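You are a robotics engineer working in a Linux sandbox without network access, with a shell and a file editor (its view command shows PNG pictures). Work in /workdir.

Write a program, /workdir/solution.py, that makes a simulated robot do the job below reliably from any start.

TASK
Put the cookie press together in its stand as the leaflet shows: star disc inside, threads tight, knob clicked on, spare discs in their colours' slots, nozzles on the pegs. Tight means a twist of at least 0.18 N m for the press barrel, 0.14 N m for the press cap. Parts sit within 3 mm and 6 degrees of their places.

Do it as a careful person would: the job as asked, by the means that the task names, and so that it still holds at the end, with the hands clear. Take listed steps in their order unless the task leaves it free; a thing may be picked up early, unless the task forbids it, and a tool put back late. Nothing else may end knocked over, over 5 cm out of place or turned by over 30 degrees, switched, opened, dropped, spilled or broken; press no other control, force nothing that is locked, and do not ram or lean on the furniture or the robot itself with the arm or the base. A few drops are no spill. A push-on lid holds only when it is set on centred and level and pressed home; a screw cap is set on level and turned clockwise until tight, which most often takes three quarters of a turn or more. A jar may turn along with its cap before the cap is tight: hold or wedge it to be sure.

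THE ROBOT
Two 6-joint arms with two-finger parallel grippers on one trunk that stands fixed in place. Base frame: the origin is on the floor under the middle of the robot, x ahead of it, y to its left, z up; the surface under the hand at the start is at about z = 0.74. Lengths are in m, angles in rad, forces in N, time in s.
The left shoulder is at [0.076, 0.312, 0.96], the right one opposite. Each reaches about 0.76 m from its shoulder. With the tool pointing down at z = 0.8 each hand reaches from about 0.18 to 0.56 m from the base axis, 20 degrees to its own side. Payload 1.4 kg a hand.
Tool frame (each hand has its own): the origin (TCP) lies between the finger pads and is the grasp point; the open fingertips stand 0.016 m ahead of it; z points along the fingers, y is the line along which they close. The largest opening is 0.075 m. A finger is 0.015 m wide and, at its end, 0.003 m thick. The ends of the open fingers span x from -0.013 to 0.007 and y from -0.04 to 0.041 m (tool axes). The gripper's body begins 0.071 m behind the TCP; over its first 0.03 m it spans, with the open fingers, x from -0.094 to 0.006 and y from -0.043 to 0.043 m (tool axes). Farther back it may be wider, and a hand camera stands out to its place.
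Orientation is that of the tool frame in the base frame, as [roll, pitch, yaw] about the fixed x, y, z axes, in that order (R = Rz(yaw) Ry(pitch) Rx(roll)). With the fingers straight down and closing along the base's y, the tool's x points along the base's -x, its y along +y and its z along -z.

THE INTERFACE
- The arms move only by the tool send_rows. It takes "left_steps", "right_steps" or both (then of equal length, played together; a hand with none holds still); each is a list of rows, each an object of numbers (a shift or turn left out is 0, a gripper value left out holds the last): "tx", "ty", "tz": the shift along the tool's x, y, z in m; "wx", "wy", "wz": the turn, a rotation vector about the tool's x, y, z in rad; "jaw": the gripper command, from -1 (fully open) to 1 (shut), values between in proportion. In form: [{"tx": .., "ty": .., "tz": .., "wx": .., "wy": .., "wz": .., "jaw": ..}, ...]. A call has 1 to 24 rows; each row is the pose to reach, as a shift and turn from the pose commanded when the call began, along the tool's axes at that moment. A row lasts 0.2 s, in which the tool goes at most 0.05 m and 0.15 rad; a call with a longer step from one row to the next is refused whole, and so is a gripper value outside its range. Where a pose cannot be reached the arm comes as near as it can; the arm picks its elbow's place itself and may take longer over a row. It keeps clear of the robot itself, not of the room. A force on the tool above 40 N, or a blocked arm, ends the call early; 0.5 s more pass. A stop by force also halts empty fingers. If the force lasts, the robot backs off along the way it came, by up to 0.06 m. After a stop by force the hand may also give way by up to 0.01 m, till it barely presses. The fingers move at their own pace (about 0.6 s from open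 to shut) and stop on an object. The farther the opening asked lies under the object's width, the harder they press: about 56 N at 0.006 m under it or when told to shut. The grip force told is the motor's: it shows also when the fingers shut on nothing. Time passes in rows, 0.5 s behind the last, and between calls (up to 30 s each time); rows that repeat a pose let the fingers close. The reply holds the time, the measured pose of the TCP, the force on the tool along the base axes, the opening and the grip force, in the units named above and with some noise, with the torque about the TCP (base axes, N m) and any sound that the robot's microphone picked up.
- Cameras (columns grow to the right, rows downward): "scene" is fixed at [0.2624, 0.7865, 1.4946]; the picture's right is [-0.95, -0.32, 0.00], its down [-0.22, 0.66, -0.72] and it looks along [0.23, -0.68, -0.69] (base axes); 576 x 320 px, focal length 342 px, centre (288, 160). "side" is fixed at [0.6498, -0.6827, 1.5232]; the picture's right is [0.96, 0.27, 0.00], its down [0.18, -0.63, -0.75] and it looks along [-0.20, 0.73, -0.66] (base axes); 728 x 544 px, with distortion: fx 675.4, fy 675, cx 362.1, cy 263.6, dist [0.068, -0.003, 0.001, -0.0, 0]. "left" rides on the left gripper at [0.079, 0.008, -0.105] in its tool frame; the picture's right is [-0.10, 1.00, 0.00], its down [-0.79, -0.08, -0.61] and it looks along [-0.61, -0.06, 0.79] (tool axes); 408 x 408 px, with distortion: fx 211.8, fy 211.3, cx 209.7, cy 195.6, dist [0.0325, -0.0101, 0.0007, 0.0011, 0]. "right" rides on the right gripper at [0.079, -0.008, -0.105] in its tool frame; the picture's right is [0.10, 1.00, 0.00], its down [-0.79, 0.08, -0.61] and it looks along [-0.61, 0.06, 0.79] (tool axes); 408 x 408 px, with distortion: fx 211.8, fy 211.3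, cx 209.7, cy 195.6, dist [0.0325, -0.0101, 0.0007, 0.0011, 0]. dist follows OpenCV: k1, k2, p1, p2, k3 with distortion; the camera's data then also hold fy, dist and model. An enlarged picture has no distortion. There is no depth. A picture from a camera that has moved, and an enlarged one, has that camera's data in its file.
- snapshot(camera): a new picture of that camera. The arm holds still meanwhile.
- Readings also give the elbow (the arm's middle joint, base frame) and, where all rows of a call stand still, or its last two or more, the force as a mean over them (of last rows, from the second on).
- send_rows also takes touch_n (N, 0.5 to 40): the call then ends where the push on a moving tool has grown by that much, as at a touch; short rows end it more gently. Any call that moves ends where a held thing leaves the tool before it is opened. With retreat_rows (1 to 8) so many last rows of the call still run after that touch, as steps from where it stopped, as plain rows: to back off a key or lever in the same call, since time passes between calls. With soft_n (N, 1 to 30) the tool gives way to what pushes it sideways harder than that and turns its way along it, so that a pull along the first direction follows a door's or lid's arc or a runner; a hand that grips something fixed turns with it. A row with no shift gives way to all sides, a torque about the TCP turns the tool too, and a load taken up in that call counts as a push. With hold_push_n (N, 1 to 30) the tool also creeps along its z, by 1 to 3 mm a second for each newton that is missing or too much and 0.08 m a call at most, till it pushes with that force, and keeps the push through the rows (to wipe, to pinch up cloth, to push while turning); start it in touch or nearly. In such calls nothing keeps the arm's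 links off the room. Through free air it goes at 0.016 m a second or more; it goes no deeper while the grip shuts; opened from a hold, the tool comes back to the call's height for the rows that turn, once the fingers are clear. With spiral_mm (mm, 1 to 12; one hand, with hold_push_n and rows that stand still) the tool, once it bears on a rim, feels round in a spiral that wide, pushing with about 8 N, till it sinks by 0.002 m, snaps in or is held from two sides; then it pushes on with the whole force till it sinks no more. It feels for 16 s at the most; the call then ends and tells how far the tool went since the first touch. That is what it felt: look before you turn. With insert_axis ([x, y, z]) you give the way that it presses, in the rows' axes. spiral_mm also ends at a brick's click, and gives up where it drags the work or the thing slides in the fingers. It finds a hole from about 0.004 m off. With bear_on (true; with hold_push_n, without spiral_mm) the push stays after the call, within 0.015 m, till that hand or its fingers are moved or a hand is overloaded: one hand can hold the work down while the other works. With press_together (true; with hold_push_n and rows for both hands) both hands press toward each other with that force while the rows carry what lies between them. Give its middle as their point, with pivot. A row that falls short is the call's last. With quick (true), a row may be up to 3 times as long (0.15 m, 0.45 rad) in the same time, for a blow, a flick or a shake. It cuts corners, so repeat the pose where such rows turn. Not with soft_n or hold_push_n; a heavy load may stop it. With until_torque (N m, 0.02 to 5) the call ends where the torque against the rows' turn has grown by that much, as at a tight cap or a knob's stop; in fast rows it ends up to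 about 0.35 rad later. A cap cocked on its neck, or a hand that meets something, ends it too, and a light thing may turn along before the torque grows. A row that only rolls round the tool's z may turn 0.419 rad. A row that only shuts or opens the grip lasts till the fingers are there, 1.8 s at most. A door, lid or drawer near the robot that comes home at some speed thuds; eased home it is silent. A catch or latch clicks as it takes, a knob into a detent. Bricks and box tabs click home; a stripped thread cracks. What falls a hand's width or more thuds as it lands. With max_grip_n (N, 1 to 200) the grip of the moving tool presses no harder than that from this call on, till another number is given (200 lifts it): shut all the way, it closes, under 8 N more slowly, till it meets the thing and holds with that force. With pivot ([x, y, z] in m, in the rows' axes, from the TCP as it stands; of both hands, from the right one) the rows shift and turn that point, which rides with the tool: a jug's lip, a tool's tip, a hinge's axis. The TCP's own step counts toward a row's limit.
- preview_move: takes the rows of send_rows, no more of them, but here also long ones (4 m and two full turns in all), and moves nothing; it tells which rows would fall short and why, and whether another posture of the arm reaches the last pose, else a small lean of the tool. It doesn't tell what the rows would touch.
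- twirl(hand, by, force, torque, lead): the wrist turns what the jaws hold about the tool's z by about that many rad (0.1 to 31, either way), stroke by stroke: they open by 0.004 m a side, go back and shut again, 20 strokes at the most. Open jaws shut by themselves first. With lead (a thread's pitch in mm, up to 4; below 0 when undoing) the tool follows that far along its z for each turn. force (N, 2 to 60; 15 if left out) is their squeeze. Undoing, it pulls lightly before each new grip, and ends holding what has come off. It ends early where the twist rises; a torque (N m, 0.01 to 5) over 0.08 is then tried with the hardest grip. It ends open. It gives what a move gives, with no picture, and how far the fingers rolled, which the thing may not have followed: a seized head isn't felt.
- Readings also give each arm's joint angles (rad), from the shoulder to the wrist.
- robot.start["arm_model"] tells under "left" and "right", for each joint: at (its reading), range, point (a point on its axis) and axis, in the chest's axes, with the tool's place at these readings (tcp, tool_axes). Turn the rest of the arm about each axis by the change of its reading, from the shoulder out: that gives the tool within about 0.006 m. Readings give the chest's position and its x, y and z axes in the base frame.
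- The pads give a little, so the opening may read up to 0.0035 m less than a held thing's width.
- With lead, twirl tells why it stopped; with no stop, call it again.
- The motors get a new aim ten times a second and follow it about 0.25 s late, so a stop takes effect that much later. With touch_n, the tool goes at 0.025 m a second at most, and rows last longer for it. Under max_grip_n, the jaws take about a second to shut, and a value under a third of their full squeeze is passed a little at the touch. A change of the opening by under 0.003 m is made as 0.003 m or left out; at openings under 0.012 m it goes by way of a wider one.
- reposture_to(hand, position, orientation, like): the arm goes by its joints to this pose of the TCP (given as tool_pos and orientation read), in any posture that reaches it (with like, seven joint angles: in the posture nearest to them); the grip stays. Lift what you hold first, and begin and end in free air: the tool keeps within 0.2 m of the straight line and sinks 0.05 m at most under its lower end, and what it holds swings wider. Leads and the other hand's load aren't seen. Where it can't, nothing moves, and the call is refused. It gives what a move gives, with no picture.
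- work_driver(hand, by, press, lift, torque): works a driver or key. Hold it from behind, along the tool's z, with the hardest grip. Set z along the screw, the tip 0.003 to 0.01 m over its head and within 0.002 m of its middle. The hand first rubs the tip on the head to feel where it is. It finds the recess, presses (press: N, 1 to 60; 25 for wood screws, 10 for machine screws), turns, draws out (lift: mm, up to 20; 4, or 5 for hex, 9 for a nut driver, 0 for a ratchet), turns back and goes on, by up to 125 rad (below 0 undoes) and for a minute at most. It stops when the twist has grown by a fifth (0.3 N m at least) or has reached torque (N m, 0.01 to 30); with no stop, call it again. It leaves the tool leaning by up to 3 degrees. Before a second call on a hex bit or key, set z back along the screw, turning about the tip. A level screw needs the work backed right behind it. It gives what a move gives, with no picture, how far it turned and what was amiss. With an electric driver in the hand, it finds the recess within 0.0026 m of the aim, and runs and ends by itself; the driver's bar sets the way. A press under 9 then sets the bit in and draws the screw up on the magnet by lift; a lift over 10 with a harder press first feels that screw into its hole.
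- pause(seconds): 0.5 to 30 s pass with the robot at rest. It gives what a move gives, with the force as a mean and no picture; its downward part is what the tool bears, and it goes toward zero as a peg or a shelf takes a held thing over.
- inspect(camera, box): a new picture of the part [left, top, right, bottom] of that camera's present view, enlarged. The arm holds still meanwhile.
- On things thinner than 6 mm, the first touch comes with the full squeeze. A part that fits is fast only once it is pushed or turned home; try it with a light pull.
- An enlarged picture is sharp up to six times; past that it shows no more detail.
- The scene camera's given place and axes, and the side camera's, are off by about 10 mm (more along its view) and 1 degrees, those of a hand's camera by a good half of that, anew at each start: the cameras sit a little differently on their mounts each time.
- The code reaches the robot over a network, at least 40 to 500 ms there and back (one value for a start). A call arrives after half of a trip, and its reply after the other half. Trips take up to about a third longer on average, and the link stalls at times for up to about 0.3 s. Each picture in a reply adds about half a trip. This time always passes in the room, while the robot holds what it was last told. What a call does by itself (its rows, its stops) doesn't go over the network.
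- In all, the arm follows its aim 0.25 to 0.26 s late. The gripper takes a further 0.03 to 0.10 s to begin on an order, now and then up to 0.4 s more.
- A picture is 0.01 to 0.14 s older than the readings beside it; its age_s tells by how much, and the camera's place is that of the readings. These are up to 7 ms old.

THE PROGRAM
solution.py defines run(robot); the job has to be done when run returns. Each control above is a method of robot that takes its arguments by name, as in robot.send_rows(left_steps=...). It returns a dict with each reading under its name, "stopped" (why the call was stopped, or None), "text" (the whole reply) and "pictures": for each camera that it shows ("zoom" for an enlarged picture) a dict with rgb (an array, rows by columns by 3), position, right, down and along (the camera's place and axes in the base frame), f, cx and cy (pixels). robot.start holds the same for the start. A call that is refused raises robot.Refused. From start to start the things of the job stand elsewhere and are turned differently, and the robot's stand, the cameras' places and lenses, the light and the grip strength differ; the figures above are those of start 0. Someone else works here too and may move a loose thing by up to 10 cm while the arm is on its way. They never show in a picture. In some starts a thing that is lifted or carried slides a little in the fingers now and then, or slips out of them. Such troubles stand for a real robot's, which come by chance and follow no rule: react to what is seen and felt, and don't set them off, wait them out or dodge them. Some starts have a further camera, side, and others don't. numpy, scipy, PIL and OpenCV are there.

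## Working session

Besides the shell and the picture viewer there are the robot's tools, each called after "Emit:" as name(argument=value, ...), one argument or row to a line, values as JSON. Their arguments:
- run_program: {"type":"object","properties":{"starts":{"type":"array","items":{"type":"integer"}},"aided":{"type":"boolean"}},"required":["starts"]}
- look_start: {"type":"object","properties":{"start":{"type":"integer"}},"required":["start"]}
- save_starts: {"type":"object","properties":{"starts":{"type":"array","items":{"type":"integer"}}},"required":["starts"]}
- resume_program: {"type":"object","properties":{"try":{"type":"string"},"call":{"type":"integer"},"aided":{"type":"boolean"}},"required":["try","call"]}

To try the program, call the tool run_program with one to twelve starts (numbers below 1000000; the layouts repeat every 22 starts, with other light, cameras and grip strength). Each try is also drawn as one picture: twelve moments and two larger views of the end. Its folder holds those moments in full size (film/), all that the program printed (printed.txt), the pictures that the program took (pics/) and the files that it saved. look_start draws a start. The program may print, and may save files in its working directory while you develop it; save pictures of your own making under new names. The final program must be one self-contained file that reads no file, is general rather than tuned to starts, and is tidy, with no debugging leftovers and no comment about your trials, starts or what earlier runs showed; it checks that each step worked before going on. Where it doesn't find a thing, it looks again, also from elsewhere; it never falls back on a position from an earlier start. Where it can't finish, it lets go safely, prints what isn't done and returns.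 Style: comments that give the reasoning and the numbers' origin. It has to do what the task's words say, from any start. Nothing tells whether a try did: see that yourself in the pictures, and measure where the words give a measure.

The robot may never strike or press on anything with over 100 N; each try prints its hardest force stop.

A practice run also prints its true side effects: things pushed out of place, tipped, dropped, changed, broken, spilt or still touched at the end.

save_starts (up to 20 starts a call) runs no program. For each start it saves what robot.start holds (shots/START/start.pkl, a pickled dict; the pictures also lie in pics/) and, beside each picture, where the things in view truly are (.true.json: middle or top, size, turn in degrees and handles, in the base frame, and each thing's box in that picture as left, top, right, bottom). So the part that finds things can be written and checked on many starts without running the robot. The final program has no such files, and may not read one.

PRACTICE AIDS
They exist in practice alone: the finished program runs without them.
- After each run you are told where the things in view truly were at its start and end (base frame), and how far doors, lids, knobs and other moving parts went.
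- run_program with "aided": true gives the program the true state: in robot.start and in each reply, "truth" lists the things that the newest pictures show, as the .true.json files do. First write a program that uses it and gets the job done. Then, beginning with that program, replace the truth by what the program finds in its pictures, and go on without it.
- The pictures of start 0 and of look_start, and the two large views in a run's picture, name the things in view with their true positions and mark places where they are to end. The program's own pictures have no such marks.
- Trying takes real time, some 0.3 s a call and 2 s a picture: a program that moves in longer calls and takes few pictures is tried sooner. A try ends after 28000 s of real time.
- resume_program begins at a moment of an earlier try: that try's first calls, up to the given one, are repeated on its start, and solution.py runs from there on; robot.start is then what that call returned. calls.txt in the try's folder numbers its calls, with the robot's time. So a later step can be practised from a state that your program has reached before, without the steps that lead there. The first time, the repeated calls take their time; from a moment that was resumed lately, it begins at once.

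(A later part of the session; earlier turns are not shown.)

```bash
cd /workdir; cat src/30_arm.py src/40_bench.py
```

```text
# --------------------------------------------------------------------------
# The arms.
# --------------------------------------------------------------------------

JOINTS = [0, 1, 3, 4, 5, 6]  # the readings hold a dummy third joint
# Link lengths as in robot.start["arm_model"], with the arm stretched ahead.
SHOULDER, UPPER_ARM, FOREARM, WRIST = 0.02, 0.264, (0.245, 0.06), 0.0741
FLANGE = shift(0.1662, 0, -0.044) @ ry(np.pi / 2)
STIFFNESS = np.array([80.0, 80, 80, 10, 10, 10])  # N m/rad: force read per lag
# How far friction keeps each moving joint behind its aim: as a rule, and at most.
FRICTION = np.array([0.11, 0.62, 0.45, 0.27, 0.2, 0.2]) * DEG
MOST_FRICTION = np.array([0.45, 1.2, 1.1, 0.9, 0.7, 0.7]) * DEG
OPEN = 0.075
PADS = np.array([0, 0, 10 * MM])  # where the fingers touch a part, in the tool's frame


def finger_shape(side):
    """A finger about its pad: a 12 mm tip that widens backward and thickens."""
    sections = [(16, -7, 0, 2.5), (-12, -34, 0, 7), (-40, -62, 1, 19), (-54, -96, 2, 27), (-78, -96, 2, 30)]
    rings = [[(x, side * y, z) for x in (6.5, back) for y in (inner, outer)]
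             for z, back, inner, outer in sections]
    return Shape([Solid(a + b) for a, b in zip(rings, rings[1:])])


def finger_outline(width):
    """Both fingers' silhouette as the hand's own camera sees it."""
    corners = np.array([(6, 24, -50), (6, 6.5, -12), (6, 2, 16), (6, 0, 16), (-6, 0, 16), (-45, 1, -24)])
    rows = []
    for side in (-1, 1):
        line = (corners + (0, width / MM / 2, 0)) * (1, side, 1)
        for a, b, count in zip(line, line[1:], (10, 14, 4, 8, 16)):
            points = strew(a, b, np.linalg.norm(b - a) / count)
            rows.append(edge_rows(points, unit(b - a), np.eye(3)[0], np.eye(3)[0]))
    return Shape([prism(rectangle(1, 1), 0, 1)], rows)


FINGERS = {side: finger_shape(side) for side in (-1, 1)}
PALM = Shape([prism(rectangle(102, 92, -45), -96, -68), turned([(31, -205), (31, -96)], x=-44),
              prism(rectangle(24, 36, -85), -115, -96),
              prism(rectangle(90, 26, 30), -127, -114),  # the camera's stalk
              Solid([(85 + x, y, -115 + z) for x, z in polygon(21, 8) for y in (-23, 23)])])
WRIST_MOTOR = Shape([turned([(34, 30), (34, 100)], x=74), prism(rectangle(80, 76, 5), -36, 75)])
FOREARM_TUBE = Shape([Solid([(x, y, z + dz) for x, z in ((-30, 0), (60, 60), (245, 60))
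                             for y, dz in polygon(38, 8)])])
UPPER_TUBE = Shape([turned([(45, 0), (45, 300)])])


def hand_at(tool, width):
    return [*(Thing("finger", FINGERS[side], tool @ shift(y=side * width / 2)) for side in (-1, 1)),
            Thing("palm", PALM, tool)]


class Kinematics:
    """Where a hand truly is, given its joint readings.

    The readings are off by a shift and turn of the arm's foot, an offset in
    each joint and the links' sag; the camera sits a little off on its mount.
    `errors` holds all these; they are fitted to sightings of the stand.
    """

    DOUBT = np.r_[spread(15, 15, 0.5, 0.5), np.array([1.5, 2, 2, 4, 4, 5]) * DEG,
                  np.full(4, 0.6 * DEG), spread(0.4, 0.4, 0.5, 0.5)]

    def __init__(self, model, chest):
        self.mount = np.eye(4)  # the camera in the tool's frame
        self.foot = shift(*model["point"][0][:2]) @ shift(*chest)
        self.sense = np.sign(model["axis"][0][2])  # the arms mirror each other
        self.limits = np.array(model["range"])[JOINTS]
        self.set_errors(np.zeros(len(self.DOUBT)))

    def set_errors(self, errors):
        self.errors = errors
        self.base = nudge(self.foot, errors[:6]) @ inverse(self.foot)
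        self.skew = nudge(np.eye(4), errors[16:])

    def chain(self, q):
        """Frames of the upper arm, forearm, wrist and tool, as they are read."""
        q = np.moveaxis(q, -1, 0)
        upper = self.foot @ rz(self.sense * q[0]) @ shift(SHOULDER) @ ry(q[1])
        fore = upper @ shift(z=UPPER_ARM) @ ry(q[2] - np.pi / 2)
        wrist = fore @ shift(FOREARM[0], 0, FOREARM[1]) @ ry(q[3])
        tool = wrist @ shift(WRIST) @ rz(self.sense * (np.pi / 2 - q[4])) @ rx(self.sense * q[5]) @ FLANGE
        return upper, fore, wrist, tool

    def unchain(self, tool):
        """The readings, elbow up, at which the tool is read at a pose, or NaN."""
        hand = inverse(self.foot) @ tool @ inverse(FLANGE)
        x, y, z = np.moveaxis(hand[..., :3, 3], -1, 0)
        slew = np.arctan2(y, x)
        hand = rz(-slew) @ hand
        pitch = np.arctan2(-hand[..., 2, 0], hand[..., 0, 0])
        out, up = np.hypot(x, y) - SHOULDER - WRIST * np.cos(pitch), z + WRIST * np.sin(pitch)
        forearm = np.hypot(*FOREARM)
        cosine = (out ** 2 + up ** 2 - UPPER_ARM ** 2 - forearm ** 2) / (2 * UPPER_ARM * forearm)
        bend = np.arccos(np.where(np.abs(cosine) < 1, cosine, np.nan))
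        shoulder = np.arctan2(out, up) - np.arctan2(forearm * np.sin(bend), UPPER_ARM + forearm * np.cos(bend))
        elbow = bend + np.arctan2(FOREARM[1], FOREARM[0])
        return np.stack([self.sense * slew, shoulder, elbow, pitch - shoulder - elbow + np.pi / 2,
                         np.pi / 2 - self.sense * np.arcsin(hand[..., 1, 0].clip(-1, 1)),
                         self.sense * np.arctan2(-hand[..., 1, 2], hand[..., 1, 1])], axis=-1)

    def joint_errors(self, q):
        """Offsets, and sag in proportion to the weight's lever about each joint."""
        fore = q[..., 1] + q[..., 2] - np.pi / 2
        pitch = fore + q[..., 3]
        hand = np.cos(pitch) * (0.6 + 0.4 * np.sin(q[..., 4]))
        elbow = 0.78 * np.cos(fore - 0.24) + 0.22 * hand
        shoulder = np.sin(q[..., 1]) + 0.7 * elbow
        sideways = np.sin(pitch) * np.cos(q[..., 4])
        levers = np.stack([0 * hand, shoulder - 1, elbow - 0.8, hand - 0.4, sideways, 0 * hand], axis=-1)
        return self.errors[6:12] + levers * np.r_[0, self.errors[12:16], 0]

    def links(self, q):
        return [self.base @ frame for frame in self.chain(q + self.joint_errors(q))]

    def tool(self, q):
        return self.links(q)[-1]

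    def camera(self, q):
        return self.tool(q) @ self.skew @ self.mount

    def solve(self, tool):
        """The readings at which the tool truly has a pose, or NaN."""
        true = q = self.unchain(inverse(self.base) @ tool)
        for _ in range(3):
            q = true - self.joint_errors(q)
        return q

    def slack(self, q):
        """Angle left to the nearest joint limit or to a stretched elbow."""
        room = np.minimum(q - self.limits[:, 0], self.limits[:, 1] - q).min(-1)
        # The elbow is straight at 0.24 rad; the wrist locks at its fifth joint's ends.
        room = np.minimum(room, np.minimum(q[..., 2] - 0.5, 1.3 - np.abs(q[..., 4] - np.pi / 2)))
        return np.nan_to_num(room, nan=-1.0)

    def jacobian(self, q, point=(0, 0, 0), as_read=False):
        postures = q + np.vstack([np.zeros(6), 1e-5 * np.eye(6)])
        poses = (self.chain(postures)[-1] if as_read else self.tool(postures)) @ shift(*point)
        return step_between(poses[0], poses[1:]).T * 1e5


def camera_pose(picture):
    pose = shift(*picture["position"])
    pose[:3, :3] = Rotation.from_matrix(np.c_[picture["right"], picture["down"], picture["along"]]).as_matrix()
    return pose


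class Arm:
    """One arm: its readings, its moves and its camera."""

    def __init__(self, robot, side, readings):
        self.robot, self.side, self.readings = robot, side, readings
        self.picture = robot.start["pictures"][side]
        self.model = Kinematics(robot.start["arm_model"][side], readings["chest position"])
        self.given_mount = inverse(self.model.chain(self.q)[-1]) @ camera_pose(self.picture)
        self.model.mount = self.given_mount
        self.home = self.q
        self.aim = self.q  # the joint angles last commanded
        self.aim_known = False
        self.lag = np.zeros(6)  # where each joint stands within its friction's slack
        self.held = None  # a Thing, its pose in the tool's frame

    def reading(self, name):
        return np.array(self.readings[f"{self.side}_{name}"], float)

    def call(self, control, **arguments):
        reply = getattr(self.robot, control)(**arguments)
        self.readings.update(reply)
        return reply

    @property
    def q(self):
        """Joint angles; the tool's position is read more finely than they are."""
        coarse = self.reading("joint angles")[JOINTS]
        rates = self.model.jacobian(coarse, as_read=True)[:3]
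        miss = self.reading("tool_pos") - self.model.chain(coarse)[-1][:3, 3]
        return coarse + rates.T @ np.linalg.solve(rates @ rates.T + 0.03 * np.eye(3), miss)

    @property
    def tool(self):
        return self.model.tool(self.q)

    @property
    def width(self):
        return float(self.reading("gripper_width"))

    @property
    def load(self):
        """The held part, in the base frame."""
        return self.held.at(self.tool @ self.held.pose)

    def body(self, q=None, width=None):
        """The arm's links as things, the fingers first."""
        upper, fore, wrist, tool = self.model.links(self.q if q is None else q)
        return [*hand_at(tool, self.width if width is None else width), Thing("wrist", WRIST_MOTOR, wrist),
                Thing("forearm", FOREARM_TUBE, fore), Thing("upper arm", UPPER_TUBE, upper)]

    def clearance(self, postures, width, obstacles, held=None):
        """Room about the arm in each posture, beyond what its shapes may be off by."""
        _, fore, wrist, tool = self.model.links(postures)
        groups = [(tool, FINGERS[side], shift(y=side * width / 2), 0) for side in (-1, 1)]
        groups += [(tool, PALM, np.eye(4), 3 * MM), (wrist, WRIST_MOTOR, np.eye(4), 8 * MM),
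                   (fore, FOREARM_TUBE, np.eye(4), 8 * MM)]
        groups += [(tool, held.shape, held.pose, 0)] if held else []
        return np.min([room_about(shape, frames @ pose, obstacles) - allowance
                       for frames, shape, pose, allowance in groups], axis=0)

    def send(self, aims, width=None, **options):
        """Command one set of joint angles per row. Returns the last reply."""
        for first in range(0, len(aims), 24):
            batch = np.array(aims[first:first + 24])
            poses = inverse(self.model.chain(self.aim)[-1]) @ self.model.chain(batch)[-1]
            rows = [dict(zip(("tx", "ty", "tz", "wx", "wy", "wz"), step))
                    for step in step_between(np.eye(4), poses).tolist()]
            if width is not None:
                for row in rows:
                    row["jaw"] = float(np.clip(1 - 2 * width / OPEN, -1, 1))
            before = self.q
            reply = self.call("send_rows", **{f"{self.side}_steps": rows}, **options)
            # A joint that has moved has no slack left; the others have taken some up.
            moved = self.q - before
            self.lag = np.where(np.abs(moved) > 0.2 * FRICTION + 0.03 * DEG, np.sign(moved),
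                                self.lag + batch[-1] - self.aim).clip(-FRICTION, FRICTION)
            self.aim = batch[-1]
            if "out of reach" in reply["text"]:
                reply["stopped"] = reply["stopped"] or "out of reach"
            if reply["stopped"]:
                self.aim, self.aim_known = self.q, False
                break
        return reply

    def pin_aim(self):
        """Rows count from the commanded pose, so after a stop set it outright."""
        if not self.aim_known:
            aim = self.q
            pose = self.model.chain(aim)[-1]
            self.call("reposture_to", hand=self.side, position=pose[:3, 3].tolist(),
                      orientation=Rotation.from_matrix(pose[:3, :3]).as_euler("xyz").tolist(),
                      like=np.insert(aim, 2, 0).tolist())
            self.aim, self.aim_known, self.lag = aim, True, np.zeros(6)

    def paced(self, corners, stride):
        """Rows along a joint path, none longer than `stride` (or 3 rad per metre of it)."""
        fine = np.vstack([corners[:1], *(np.linspace(a, b, 21)[1:] for a, b in zip(corners, corners[1:]))])
        tools = self.model.chain(fine)[-1]
        steps = step_between(tools[:-1], tools[1:])
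        lengths = np.max([np.linalg.norm(steps[:, :3], axis=1), np.linalg.norm(steps[:, 3:], axis=1) / 3,
                          np.abs(np.diff(fine, axis=0)).max(1) / 4], axis=0)
        run = np.r_[0, np.cumsum(lengths + 1e-9)]
        # The soft arm swings after a sudden stop, so the last rows get shorter.
        strides = [min(stride, 4 * MM)]
        while sum(strides) < run[-1]:
            strides.insert(0, min(stride, 2.5 * strides[0]))
        marks = np.cumsum(strides) * run[-1] / sum(strides)
        return np.stack([np.interp(marks, run, joint) for joint in fine.T], axis=1)

    def follow(self, corners, stride, width=None):
        """Run along a joint path through free air."""
        self.pin_aim()
        leads = (np.diff(corners, axis=0) / (0.1 * DEG)).clip(-1, 1) * FRICTION
        reply = self.send(self.paced(np.vstack([self.aim, corners[1:] + leads]), stride), width)
        if reply["stopped"]:
            raise Setback(f"the {self.side} arm was stopped: {reply['stopped']}")
        self.lag = leads[-1]

    def joint_rates(self):
        """How the joints' aims change with a commanded shift."""
        return np.linalg.inv(self.model.jacobian(self.aim, as_read=True))[:, :3]

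    def send_shifts(self, shifts, **options):
        """Command shifts from the present aim, and no turn.

        Commands are resolved to about half a degree, so that any turn jolts
        the joints by millimetres; a plain shift is good to half a millimetre.
        """
        aims = self.model.unchain(shift(*np.transpose(shifts)) @ self.model.chain(self.aim)[-1])
        if np.isnan(aims).any():
            raise Setback(f"the {self.side} arm is stretched out")
        return self.send(aims, **options)

    def glide(self, offset, point, stride=8 * MM, **options):
        """Move a point of the hand along a straight line."""
        self.pin_aim()
        rates, joint_rates = self.model.jacobian(self.q, point)[:3], self.joint_rates()
        count = int(1.5 * np.linalg.norm(offset) / stride) + 1
        line = np.outer(1 - (1 - np.arange(1, count + 1) / count) ** 1.5, offset)
        shifts = line.copy()
        for _ in range(60):  # grow the commands till they have taken up the friction's slack
            lag = self.lag + shifts @ joint_rates.T
            shifts += 0.5 * (line - (lag - lag.clip(-FRICTION, FRICTION)) @ rates.T)
        return self.send_shifts(line + 0.8 * (shifts - line), **options)  # better short than past

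    def miss(self, goal, point):
        """The way from a point of the hand to where it is at a goal pose."""
        return carry(goal, point) - carry(self.tool, point)

    def held_back(self, point):
        """How far something other than the joints' friction keeps a point from its aim."""
        lead = self.aim - self.q
        return self.model.jacobian(self.q, point)[:3] @ (lead - lead.clip(-MOST_FRICTION, MOST_FRICTION))

    def creep(self, goal, point, way, stride=3 * MM, across=1.5 * MM):
        """Bring a point of the hand to a goal along a line, unless it meets something.

        The friction varies too much to be foreseen, so this goes in short
        steps, each of which mends the last. Returns the distance left.
        """
        left = np.inf
        for _ in range(int(2 * np.linalg.norm(self.miss(goal, point)) / stride) + 12):
            miss, held_back = self.miss(goal, point), self.held_back(point)
            gained, left = left - miss @ way, miss @ way
            aside = miss - left * way
            off = np.linalg.norm(aside)
            note("  creep", round(left / MM, 1), aside / MM, held_back / MM)
            if held_back @ way > (3 * MM if gained < 0.6 * MM else 9 * MM) or left < 1 * MM and off < across:
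                break
            ahead = min(max(left, 0), max(left / 2, 3 * MM), stride * np.clip(1.5 - off / stride, 0, 1))
            self.glide((ahead + held_back @ way) * way + 0.7 * unit(aside) * max(off - across / 4, 0) - held_back, point)
        return self.miss(goal, point) @ way

    def strain(self, q, push, point):
        """How far ahead to aim the joints, which are springs, to press a point down."""
        return self.model.jacobian(q, point)[2] * -push / STIFFNESS

    def relax(self):
        """Aim where the arm is, so that it does not spring when the fingers open."""
        self.aim_known = False
        self.pin_aim()

    def grip(self, squeeze):
        self.send([self.aim], 0.0, max_grip_n=squeeze)
        self.send([self.aim] * 2)

    def release(self, opening):
        self.send([self.aim], opening, max_grip_n=200)
        self.held = None

    def look(self, points=None, margin=0.0, box=None, others=()):
        """An enlarged picture about some points, or of a box of pixels."""
        whole = View(self.picture, self.model.camera(self.q))
        if box is None:
            pixels = whole.project(points).clip(0, whole.size)
            half = np.ptp(pixels, axis=0).max() / 2 + margin * whole.scale(points.mean(0))
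            half = np.clip(half, whole.size[0] / 10, whole.size[0] / 2.2)
            middle = ((pixels.min(0) + pixels.max(0)) / 2).clip(half, whole.size - half)
            box = np.r_[middle - half, middle + half].clip(0, whole.size[0])
        picture = self.robot.inspect(camera=self.side, box=[float(edge) for edge in box])["pictures"]["zoom"]
        # The picture's pose is the freshest and finest reading of the arm.
        pose = camera_pose(picture) @ inverse(self.given_mount)
        self.readings[f"{self.side}_tool_pos"] = pose[:3, 3]
        self.readings[f"{self.side}_joint angles"] = np.insert(self.model.unchain(pose), 2, 0)
        return View(picture, self.model.camera(self.q), [*self.body()[:2], self.palm_front(), *others])

    def panorama(self, others):
        """The half of the picture that the fingers leave free, from eight enlarged tiles."""
        size = len(self.picture["rgb"])
        tile = 0.28 * size
        tiles = [self.look(box=(x, y, x + tile, y + tile), others=others)
                 for y in (0, 0.85 * tile) for x in np.linspace(0, 0.999 * size - tile, 4)]
        return stitch(tiles)

    def palm_front(self):
        return Thing("palm", Shape(PALM.solids[:2]), self.tool)


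# --------------------------------------------------------------------------
# The bench: what stands where, and how the arms get about in it.
# --------------------------------------------------------------------------

TRUNK = Thing("trunk", Shape([prism(rectangle(350, 900, -25), 0, 170), turned([(60, 170), (60, 900)])]),
              shift(z=TABLE))
# Until the parts are found, the hands keep above the tallest (the plunger on its board).
UNEXPLORED = Thing("unexplored", Shape([prism(rectangle(700, 1600, 650), 0, 140),
                                        prism(rectangle(300, 1600, 830), 0, 400)]), shift(z=TABLE))
TRANSIT_MARGIN = 18 * MM  # a moving hand trails its aim by about a centimetre


def joint_distance(a, b):
    """About how far the hand travels, in metres."""
    return np.linalg.norm((a - b) * (0.5, 0.5, 0.4, 0.25, 0.17, 0.1), axis=-1)


def cheapest_path(costs, true_cost, patience):
    """Cheapest way from node 0 to node 1 and its cost; the guessed costs are checked only as needed."""
    checked = set()
    for _ in range(patience):
        totals, before = dijkstra(costs, indices=0, return_predecessors=True)
        if np.isinf(totals[1]):
            break
        path = [1]
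        while path[0] != 0:
            path.insert(0, before[path[0]])
        for edge in sorted(set(zip(path, path[1:])) - checked, key=min):
            guess, costs[edge] = costs[edge], true_cost(*edge)
            checked.add(edge)
            if costs[edge] > guess + 0.02:
                break
        else:
            return path, totals[1]
    return [], np.inf


class Bench:
    def __init__(self, robot):
        readings = dict(robot.start)
        self.arms = [Arm(robot, side, readings) for side in ("left", "right")]
        self.things = {"unexplored": UNEXPLORED}
        self.random = np.random.default_rng(0)

    def other(self, arm):
        return self.arms[arm is self.arms[0]]

    def around(self, *names):
        """All things but the named ones."""
        return [thing for name, thing in self.things.items() if name not in names]

    def obstacles(self, arm, *names):
        other = self.other(arm)
        return [*self.around(*names), TRUNK, *other.body(), *([other.load] if other.held else [])]

    def route(self, arm, goal, width):
        """Corners of a free joint path; the detours raise the hand at the shoulder."""
        ends = np.array([arm.q, goal])
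        obstacles = self.obstacles(arm)
        room = arm.clearance(ends, width, obstacles, arm.held)

        def true_cost(i, j):
            line = np.linspace(nodes[i], nodes[j], int(lengths[i, j] / 0.012) + 3)
            # Near its ends, a path need not have more room than they have.
            wanted = (room - 1 * MM + 0.15 * joint_distance(line[:, None], ends)).min(1).clip(None, TRANSIT_MARGIN)
            lack = np.zeros(len(line))
            for k in (1, 2, 0):
                lack[k::3] = (wanted[k::3] - arm.clearance(line[k::3], width, obstacles, arm.held)).clip(0)
                if (lack > 1 * MM + wanted.clip(0) / 2).any():
                    return np.inf
            return lengths[i, j] + 4 * MM * (lack.max() / MM) ** 2

        raised = np.vstack([ends - lift * np.eye(6)[1] for lift in (0.1, 0.22, 0.4)])
        for extra in (0, 12, 30):
            scattered = self.random.choice(raised, extra) + self.random.normal(0, 0.25, (extra, 6))
            nodes = np.vstack([raised, scattered, arm.home])
            fit = (arm.model.slack(nodes) > 0) & (arm.clearance(nodes, width, obstacles, arm.held) > 5 * MM)
            nodes = np.vstack([ends, nodes[fit]])
            lengths = joint_distance(nodes[:, None], nodes) + 0.02
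            path, _ = cheapest_path(lengths.copy(), true_cost, 40 + 3 * extra)
            if path:
                return nodes[path]
        raise Setback(f"no free way for the {arm.side} arm")

    def go(self, arm, goal, width=None):
        """Move an arm through free air, opening or narrowing its fingers on the way."""
        if joint_distance(arm.q, goal) > 3 * MM or width is not None:
            arm.follow(self.route(arm, goal, max(arm.width, width or 0)), 0.045, width)

    def park(self, arm):
        if joint_distance(arm.q, arm.home) > 0.03:
            self.go(arm, arm.home)

    def viewpoints(self, arm, point, near, far, count=3000):
        """Postures in which a point lies in the half of the picture that the fingers leave free."""
        uniform = self.random.uniform
        cameras = (shift(*point) @ rz(uniform(-np.pi, np.pi, count)) @ ry(uniform(5, 55, count) * DEG)
                   @ shift(z=uniform(near, far, count)) @ rx(np.pi) @ rz(uniform(-np.pi, np.pi, count))
                   @ rx(-uniform(18, 26, count) * DEG) @ ry(uniform(-12, 12, count) * DEG))
        postures = arm.model.solve(cameras @ inverse(arm.model.mount))
        postures = postures[arm.model.slack(postures) > 0.08]
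        return postures[arm.clearance(postures, OPEN, self.obstacles(arm), arm.held) > TRANSIT_MARGIN]
```

```bash
cd /workdir; cat src/45_calibration.py src/60_planner.py src/70_hands.py src/80_job.py
```

```text
# --------------------------------------------------------------------------
# Calibration. The readings are off by degrees and the fits are good to half
# a millimetre, so each arm is measured against the stand before it works.
# --------------------------------------------------------------------------

class Calibration:
    def __init__(self, bench):
        self.bench = bench
        self.sightings = {arm: [] for arm in bench.arms}

    def find_mount(self, arm):
        """Place the camera by the look of its own fingers."""
        fingers = Thing("fingers", finger_outline(arm.width), arm.tool)
        view = arm.look(carry(arm.tool, fingers.shape.edges[:, :3]), 8 * MM)
        view.blockers = []
        found = match([view], fingers, spread(5, 5, 0.5, 0.5))
        note("mount", arm.side, found.score, step_between(np.eye(4), inverse(arm.tool) @ found.thing.pose) / spread(1, 1, 1, 1))
        if found.score > 0.55:
            arm.model.mount = inverse(arm.model.skew) @ inverse(found.thing.pose) @ view.pose
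        return found.score > 0.55

    def add(self, arm, view, found):
        """Keep the stand's pose as the camera saw it, and how sure that is."""
        seen = inverse(view.pose) @ found.thing.pose @ shift(*STAND.middle)
        axes = np.kron(np.eye(2), view.pose[:3, :3])
        doubt = np.linalg.inv(axes.T @ found.information @ axes + np.diag(spread(20, 20, 5, 5) ** -2))
        # The model leaves about 0.4 mm and 0.1 degrees at the camera unexplained.
        lever = about(-seen[:3, 3])
        doubt += lever * spread(0.4, 0.4, 0.1, 0.1) ** 2 @ lever.T
        self.sightings[arm].append((arm.q, seen, np.linalg.inv(np.linalg.cholesky(doubt))))

    def misfits(self, arm):
        if not self.sightings[arm]:
            return np.zeros((0, 6))
        q, seen, weight = map(np.array, zip(*self.sightings[arm]))
        expected = inverse(arm.model.camera(q)) @ self.bench.things["stand"].pose @ shift(*STAND.middle)
        return np.einsum("nij,nj->ni", weight, step_between(seen, expected))

    def fit(self):
        """Both arms' errors and the stand's place on the table, from all sightings."""
        arms, stand = self.bench.arms, self.bench.things["stand"]

        def residuals(guess):
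            stand.pose = shift(*guess[:2] * 0.01, TABLE) @ rz(guess[2] * DEG)
            for arm, errors in zip(arms, guess[3:].reshape(2, -1)):
                arm.model.set_errors(errors * Kinematics.DOUBT)
            misfits = np.vstack([self.misfits(arm) for arm in arms])
            # A sighting that is far off was a false match, and counts less.
            return np.r_[guess[3:], (misfits / (1 + dot(misfits, misfits)[:, None] / 25) ** 0.35).ravel()]

        guess = np.r_[stand.pose[:2, 3] / 0.01, heading(stand.pose) / DEG,
                      np.ravel([arm.model.errors / Kinematics.DOUBT for arm in arms])]
        residuals(least_squares(residuals, guess, method="lm", xtol=1e-4, ftol=1e-4).x)

    def sight(self, arm):
        """Look at the stand from where the arm is."""
        stand = self.bench.things["stand"]
        doubt = max(1.0, 5 * 0.6 ** len(self.sightings[arm]))
        view = arm.look(stand.corners, 12 * MM * doubt, others=self.bench.other(arm).body())
        found = match([view], stand, about(view.eye - stand.middle) * spread(3, 3, 0.9, 0.9) * doubt)
        found = match([view], found.thing, spread(3, 3, 2, 1))
        note("sight", arm.side, found.score, found.count, step_between(stand.pose, found.thing.pose) / spread(1, 1, 1, 1))
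        if found.score > 0.45 and found.count > 150:
            self.add(arm, view, found)
            self.fit()

    def measure(self, arm, views=10):
        """Sight the stand from postures that differ as much as possible."""
        choice = self.bench.viewpoints(arm, self.bench.things["stand"].middle, 0.24, 0.45)
        tour = [arm.q]
        for _ in range(views):
            tour.append(choice[np.linalg.norm(choice[:, None] - tour, axis=2).min(1).argmax()])
        while tour:
            self.bench.go(arm, tour.pop(joint_distance(np.array(tour), arm.q).argmin()))
            self.sight(arm)
        note("misfits", np.linalg.norm(self.misfits(arm), axis=1), arm.model.errors / np.r_[spread(1, 1, 1, 1), np.full(10, DEG), spread(1, 1, 1, 1)])


# --------------------------------------------------------------------------
# Planning. Most places can be reached only with a leaning hand, and a part
# may lie the wrong way round. So the way of a part is searched for among all
# its grips, with stops on the table and passes from hand to hand.
# Costs are in units of one such change of grip.
# --------------------------------------------------------------------------

PLAY = 11 * MM  # how much wider than a part the fingers open
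STANDOFF = shift(z=-40 * MM)  # a hand comes and goes along its fingers


@dataclass(eq=False)
class Grip:
    tool: np.ndarray  # in the part's frame
    width: float
    cost: float = 0.0

    @property
    def opening(self):
        return min(self.width + PLAY, OPEN)


def side_grips(width, height, depth, cost=0.0, leans=(-180, 180)):
    """Grips across the axis; the pads touch `depth` ahead of the TCP, the tips are at 16."""
    return [Grip(shift(z=height * MM) @ ry(np.pi - lean * DEG) @ shift(z=-depth * MM), width * MM, cost)
            for lean in np.arange(*leans, 7.5)]


def end_grip(length, depth, cost=0.0):
    """A grip along the axis, which lies `depth` ahead of the TCP."""
    return Grip(shift(z=length * MM / 2) @ rx(np.pi / 2) @ shift(z=-depth * MM), length * MM, cost)


@dataclass(eq=False)
class Kind:
    shape: Shape
    grips: list
    squeeze: float
    steady: tuple  # tilts at which it may be set down on the table
    sides: int = 36
    reversible: bool = False

    @cached_property
    def turns(self):
        """The turns that leave the part as it is."""
        spins = rz(np.arange(self.sides) * 2 * np.pi / self.sides)
        flip = shift(*self.shape.middle) @ rx(np.pi) @ shift(*-self.shape.middle)
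        return np.vstack([spins, spins @ flip]) if self.reversible else spins


FACE_GRIP = end_grip(2, 23)
SPARE = Kind(DISC, [FACE_GRIP, *side_grips(47, 1, 11, 0.3, (-90, 90))], 20, (), reversible=True)
NOZZLES = ["first nozzle", "second nozzle", "third nozzle"]
KINDS = {
    "red disc": SPARE, "green disc": SPARE, "blue disc": SPARE,
    **dict.fromkeys(NOZZLES, Kind(NOZZLE, [*side_grips(25, 13, 10), *side_grips(25, 12, 14, 0.5),
                                           end_grip(42, 12, 1.5)], 15, (0, 106))),
    "ring": Kind(RING, side_grips(58, 19, 10, 0, (-90, 90)) + side_grips(58, 7, 10, 0, (90, 270)), 25, (0,), 6),
    "star disc": Kind(DISC, [FACE_GRIP, *side_grips(47, 1, 11.5)], 15, ()),
    "barrel": Kind(BARREL, side_grips(48, 62, 3) + side_grips(48, 42, 6, 0.1), 30, (0, 90)),
    "plunger": Kind(PLUNGER, side_grips(9, 100, 7) + side_grips(9, 55, 10), 30, (0, 99)),
    "cap": Kind(CAP, side_grips(58, 12, 9, 0, (-90, 90)) + side_grips(58, 5, 9, 0, (90, 270)), 25, (0,)),
    "knob": Kind(KNOB, side_grips(38, 18, 5) + side_grips(38, 16, 11, 0.3), 25, (0,)),
}


def resting(shape, tilt):
    """The pose of a tilted shape that lies on z = 0 with its middle over the origin."""
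    pose = ry(tilt * DEG) @ shift(*-shape.middle)
    return shift(z=-carry(pose, shape.corners)[:, 2].min()) @ pose


def stances(arm, tools, opening, obstacles):
    """Postures for some tool poses, and their costs for want of reach and room."""
    there, before, above = (arm.model.solve(poses) for poses in (tools, tools @ STANDOFF, shift(z=0.03) @ tools))
    slack = np.min([arm.model.slack(q) for q in (there, before, above)], axis=0)
    room, fit = np.ones(len(tools)), slack > 0.03
    for q in (there, before):
        if fit.any():
            room[fit] = np.minimum(room[fit], arm.clearance(q[fit], opening, obstacles))
            fit &= room > -2 * MM
    costs = ((0.25 - slack) / 0.2).clip(0) ** 2 + ((4 * MM - room) / (3.5 * MM)).clip(0) ** 2
    # Among equals, take the one with the most to spare. An upright hand sees and presses best.
    costs += 0.1 * (1 - slack.clip(0, 1)) + 0.1 * np.abs(tools[:, 2, 1]) + 0.4 * (1 + tools[:, 2, 2])
    return there, np.where(fit, costs, np.inf)


@dataclass(eq=False)
class Hold:
    arm: Arm
    grip: Grip


class Planner:
    def __init__(self, bench):
        self.bench = bench

    def stance(self, hold, thing, nearby=0.0):
        """The best posture in which to hold a thing where it is, and its cost."""
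        tools = thing.pose @ KINDS[thing.name].turns @ hold.grip.tool
        postures, costs = stances(hold.arm, tools, hold.grip.opening, [*self.bench.around(thing.name), thing, TRUNK])
        best = np.argmin(costs + nearby * np.nan_to_num(joint_distance(postures, hold.arm.q)))
        return postures[best], costs[best]

    @cached_property
    def offers(self):
        """For each arm, easy postures with the hand in the free air between the arms."""
        random, count = self.bench.random, 30000
        tools = shift(*random.uniform((0.3, -0.15, TABLE + 0.14), (0.5, 0.15, TABLE + 0.3), (count, 3)).T)
        tools[:, :3, :3] = Rotation.random(count, random).as_matrix()
        postures = {arm: arm.model.solve(tools) for arm in self.bench.arms}
        return {arm: q[arm.model.slack(q) > 0.2] for arm, q in postures.items()}

    def meeting(self, name, giver, taker):
        """Postures of both arms for passing a part, or None."""
        part = Thing(name, KINDS[name].shape, shift(z=2))
        hand = [part, *(link for width in (giver.grip.width, giver.grip.opening)
                        for link in hand_at(part.pose @ giver.grip.tool, width))]
        grips = KINDS[name].turns @ taker.grip.tool
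        room, apart = (np.min([room_about(link.shape, part.pose @ grips @ link.pose, things)
                               for link in hand_at(np.eye(4), width)], axis=0)
                       for width, things in ((taker.grip.opening, hand), (taker.grip.width, hand[1:])))
        grips = grips[(room > 3 * MM) & (apart > max(5 * MM, apart.max() - 2 * MM))][:6]
        if not len(grips):
            return None
        offers = self.offers[giver.arm]
        tools = giver.arm.model.tool(offers)[:, None] @ inverse(giver.grip.tool) @ grips
        postures = np.stack([taker.arm.model.solve(tools @ back) for back in (np.eye(4), STANDOFF)], axis=2)
        slack = np.minimum(taker.arm.model.slack(postures).min(2), giver.arm.model.slack(offers)[:, None])
        things = [*self.bench.around(name), TRUNK]
        for i, j in zip(*np.unravel_index(np.argsort(-slack, axis=None)[:12], slack.shape)):
            links = giver.arm.body(offers[i])[3:]
            if (slack[i, j] > 0.15 and giver.arm.clearance(offers[i:i + 1], OPEN, things) > TRANSIT_MARGIN
                    and taker.arm.clearance(postures[i, j], OPEN, things + links).min() > TRANSIT_MARGIN):
                return offers[i], postures[i, j, 0]
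        return None

    def stops(self, name):
        """The part set down on the barest spots before each arm and between them."""
        kind, stops = KINDS[name], []
        for side in (0.22, 0, -0.22):
            spots = np.array([(x, side + y, TABLE) for x in np.arange(0.27, 0.45, 0.015)
                              for y in np.arange(-0.09, 0.1, 0.015)])
            room = np.min([thing.distance(spots + 5 * MM * UP, 0.1) for thing in self.bench.around(name)], axis=0)
            best = np.argmax(room - 0.2 * np.hypot(spots[:, 0] - 0.4 + 0.05 * (side == 0), spots[:, 1] - side))
            for tilt in kind.steady if room[best] > kind.shape.radius else ():
                stops += [Thing(name, kind.shape, shift(*spots[best]) @ rz(turn * DEG) @ resting(kind.shape, tilt))
                          for turn in range(0, 360, 45 if tilt else 360)]
        return stops

    def plan(self, start, seat):
        """The holds and stops that bring a part from a place, or out of a hold, to its seat."""
        kind = KINDS[seat.name]
        holds = [Hold(arm, grip) for arm in self.bench.arms for grip in kind.grips]
        nodes = [start, seat, *holds, *self.stops(seat.name)]
        held = [i for i, node in enumerate(nodes) if isinstance(node, Hold)]
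        tools = np.array([kind.turns @ nodes[i].grip.tool for i in held])
        left = np.array([nodes[i].arm is self.bench.arms[0] for i in held])

        # First guess the costs, without the obstacles. Hands meet best from opposite sides.
        costs = np.full((len(nodes), len(nodes)), np.inf)
        facing = np.einsum("ik,jnk->ijn", tools[:, 0, :3, 2], tools[:, :, :3, 2]).min(2)
        costs[np.ix_(held, held)] = np.where((left[:, None] != left) & (facing < 0.2), 1.7 + 0.4 * facing, np.inf)
        for i in set(range(len(nodes))) - set(held):
            for arm, own in zip(self.bench.arms, (left, ~left)):
                guesses = stances(arm, (nodes[i].pose @ tools[own]).reshape(-1, 4, 4), PLAY, [])[1]
                costs[i, np.compress(own, held)] = guesses.reshape(own.sum(), -1).min(1)
        costs = np.minimum(costs, costs.T)
        # A part that is laid on its side may roll, so standing it up is better.
        fees = np.array([node.grip.cost if isinstance(node, Hold) else 1.4 - 0.4 * node.axis[2] for node in nodes])
        fees[1] = 0

        def true_cost(i, j):
            if i in held and j in held:
                return fees[j] + costs[i, j] if self.meeting(seat.name, nodes[i], nodes[j]) else np.inf
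            return fees[j] + self.stance(*(nodes[k] for k in sorted((i, j), key=lambda k: k not in held)))[1]

        path, cost = cheapest_path(costs + fees, true_cost, 500)
        return [nodes[i] for i in path[1:]], cost


# --------------------------------------------------------------------------
# Handling: taking, passing, lowering, screwing and pressing.
# --------------------------------------------------------------------------

class Hands:
    def __init__(self, bench, planner):
        self.bench, self.planner = bench, planner

    def spot(self, arm, thing, freedom, margin=12 * MM, points=None):
        """Look at a thing from where the arm is, and fit its pose."""
        other = self.bench.other(arm)
        view = arm.look(thing.corners if points is None else points, margin, others=other.body())
        loads = [hand.load for hand in (arm, other) if hand.held and hand.held.name != thing.name]
        found = match([view], thing, freedom, [*self.bench.around(thing.name), *loads])
        note("spot", thing.name, found.score, found.count, step_between(thing.pose, found.thing.pose) / spread(1, 1, 1, 1), thing=found.thing)
        return found

    def check_load(self, arm):
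        """See how the part sits in the fingers; it can slide and pivot between the pads."""
        load = arm.load
        wobble = 4 if load.shape is DISC and arm.width > 0.02 else 1  # a disc held by its rim
        freedom = np.kron(np.eye(2), arm.tool[:3, :3]) * np.r_[3 * MM, 0.5 * MM, 3 * MM, np.radians([wobble, 6, wobble])]
        found = self.spot(arm, load, about(carry(arm.tool, (0, 0, 8 * MM)) - load.middle) @ freedom, 8 * MM)
        if found.score < 0.35:
            raise Setback(f"the {load.name} is not in the hand as it should be")
        arm.held = load.at(inverse(arm.tool) @ found.thing.pose)

    def close_on(self, hold, thing, tool):
        """Come up to a part, see where it is, and shut the fingers on it."""
        arm, grip = hold.arm, hold.grip
        self.bench.go(arm, arm.model.solve(tool @ STANDOFF), grip.opening)
        for stage, doubt in ((shift(z=-25 * MM), spread(5, 2.5, 2, 5)), (np.eye(4), spread(1.5, 1.5, 1, 1))):
            found = self.spot(arm, thing, doubt)
            if found.score < 0.35:
                raise Setback(f"the {thing.name} is not where it was")
            thing, tool = found.thing, found.thing.pose @ inverse(thing.pose) @ tool
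            if np.linalg.norm(step_between(arm.tool, tool)[3:]) > 2.5 * DEG:
                arm.follow(np.array([arm.q, arm.model.solve(tool @ STANDOFF)]), 0.015)
            if arm.creep(tool @ stage, PADS, tool[:3, 2], 8 * MM if stage[2, 3] else 4 * MM) > 4 * MM:
                raise Setback(f"the fingers met something at the {thing.name}")
        arm.grip(KINDS[thing.name].squeeze)
        note("gripped", arm.width, grip.width, arm.reading("gripper_force"))
        if not -4.5 * MM < arm.width - grip.width < 2.5 * MM:
            arm.release(grip.opening)
            raise Setback(f"the fingers missed the {thing.name}")
        arm.held = thing.at(inverse(tool) @ thing.pose)

    def take(self, hold, thing):
        arm = hold.arm
        self.bench.park(self.bench.other(arm))
        self.close_on(hold, thing, arm.model.tool(self.planner.stance(hold, thing)[0]))
        del self.bench.things[thing.name]
        arm.glide(0.03 * UP, PADS)
        self.check_load(arm)

    def let_go(self, arm):
        """Open the fingers a little and draw them back."""
        arm.release(min(arm.width + PLAY, OPEN))
        arm.glide(rotate(arm.tool, STANDOFF[:3, 3]), PADS)

    def pass_over(self, giver, taker):
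        postures = self.planner.meeting(giver.arm.held.name, giver, taker)
        self.bench.go(giver.arm, postures[0])
        grip = inverse(giver.arm.model.tool(postures[0]) @ giver.arm.held.pose) @ taker.arm.model.tool(postures[1])
        self.check_load(giver.arm)
        self.close_on(taker, giver.arm.load, giver.arm.load.pose @ grip)
        self.let_go(giver.arm)
        self.bench.park(giver.arm)
        self.check_load(taker.arm)

    def locate(self, arm, goal, guides):
        """Where a seat is as this camera sees it: by the stand, then by the parts that it meets."""
        correction = np.eye(4)
        for name in guides:
            thing = self.bench.things[name]
            if name == "stand":
                found = self.spot(arm, thing, about(goal.middle - thing.middle) * spread(2.5, 2, 0.4, 0.6), 0.07, goal.middle[None])
            else:
                found = self.spot(arm, thing.at(correction @ thing.pose), spread(0.7, 1, 0.4, 0.7), 5 * MM)
            if found.score > 0.4:
                correction = found.thing.pose @ inverse(thing.pose)
        return goal.at(correction @ goal.pose)

    def line_up(self, arm, target, entry, guides):
        """Hold the part just over where it goes in. Returns its goal and its leading point."""
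        self.bench.park(self.bench.other(arm))
        posture, _ = self.planner.stance(Hold(arm, Grip(inverse(arm.held.pose), arm.width)), target)
        goal = target = target.at(arm.model.tool(posture) @ arm.held.pose)
        for _ in range(3):
            self.bench.go(arm, arm.model.solve(shift(z=entry + 0.018) @ goal.pose @ inverse(arm.held.pose)))
            self.check_load(arm)
            goal = self.locate(arm, target, guides)
            note("askew", step_between(arm.load.pose, goal.pose) / spread(1, 1, 1, 1))
            if np.linalg.norm(step_between(arm.load.pose, goal.pose)[3:]) < 1.6 * DEG:
                break
        tool = goal.pose @ inverse(arm.held.pose)
        point = carry(inverse(tool), (*goal.middle[:2], goal.corners[:, 2].min()))
        arm.creep(shift(z=entry + 3 * MM) @ tool, point, -UP, 8 * MM, 1 * MM)
        return tool, point

    def lower(self, arm, tool, point, within=1.5 * MM):
        """Lower the part till it bears; where it catches on a rim, feel round for the way in."""
        for radius in (0, 5 * MM, 9 * MM):
            if radius:
                angles = np.arange(1, 25) * np.pi / 3.5
                sway = np.c_[np.cos(angles), np.sin(angles)] * radius * np.sin(np.linspace(0.2, np.pi, 24))[:, None]
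                arm.send_shifts(np.c_[sway, np.zeros(24)])
                note("wiggled", -arm.miss(tool, point) / MM, arm.reading("wrist_force"))
            left = arm.creep(shift(z=-6 * MM) @ tool, point, -UP, 3 * MM, 2 * MM) - 6 * MM
            note("lowered", -arm.miss(tool, point) / MM, arm.reading("wrist_force"))
            if left < within:
                return
        raise Setback(f"the {arm.held.name} does not go in")

    def set_down(self, arm, target):
        self.lower(arm, *self.line_up(arm, target, 5 * MM, ()), 6 * MM)
        self.bench.things[target.name] = arm.load
        self.let_go(arm)


# --------------------------------------------------------------------------
# The job.
# --------------------------------------------------------------------------

@dataclass
class Seat:
    pose: np.ndarray  # in the stand's frame
    entry: float  # how far above its seat a part is clear of what it goes into
    guides: tuple = ("stand",)


SEATS = {
    **{f"{colour} disc": Seat(shift(SLOT_X * MM, y * MM, (DECK + 23.5) * MM) @ rx(np.pi / 2) @ shift(z=-MM), 14 * MM)
       for colour, y in zip(("red", "green", "blue"), (33, -33, 0))},
    **{name: Seat(shift(x * MM, y * MM, DECK * MM), 13 * MM) for name, (x, y) in zip(NOZZLES, PEGS)},
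    "ring": Seat(shift(z=DECK * MM), 8 * MM),
    "star disc": Seat(shift(z=21.5 * MM), 17 * MM, ("stand", "ring")),
    "barrel": Seat(shift(z=23.5 * MM), 15 * MM, ("stand", "ring")),
    "plunger": Seat(shift(z=23.5 * MM), 85 * MM, ("stand", "barrel")),
    "cap": Seat(shift(z=94 * MM), 42 * MM, ("stand", "barrel", "plunger")),
    "knob": Seat(shift(z=122 * MM), 14 * MM, ("stand", "cap", "plunger")),
}


class Job:
    def __init__(self, robot):
        self.bench = Bench(robot)
        self.calibration = Calibration(self.bench)
        self.planner = Planner(self.bench)
        self.hands = Hands(self.bench, self.planner)

    def seat(self, name):
        return Thing(name, KINDS[name].shape, self.bench.things["stand"].pose @ SEATS[name].pose)

    def bring(self, target):
        """Get a part into a hand in which it can go to its target. Returns that arm."""
        for _ in range(8):
            arm = next((arm for arm in self.bench.arms if arm.held), None)
            start = Hold(arm, Grip(inverse(arm.held.pose), arm.width)) if arm else self.bench.things[target.name]
            steps, cost = self.planner.plan(start, target)
            note("plan", target.name, cost, *map(show, steps))
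            if not steps:
                break
            if steps[0] is target:
                return arm
            if not arm:
                self.hands.take(steps[0], start)
            elif isinstance(steps[0], Hold):
                self.hands.pass_over(start, steps[0])
            else:
                self.hands.set_down(arm, steps[0])
        raise Setback(f"no way to get the {target.name} to its place")
```

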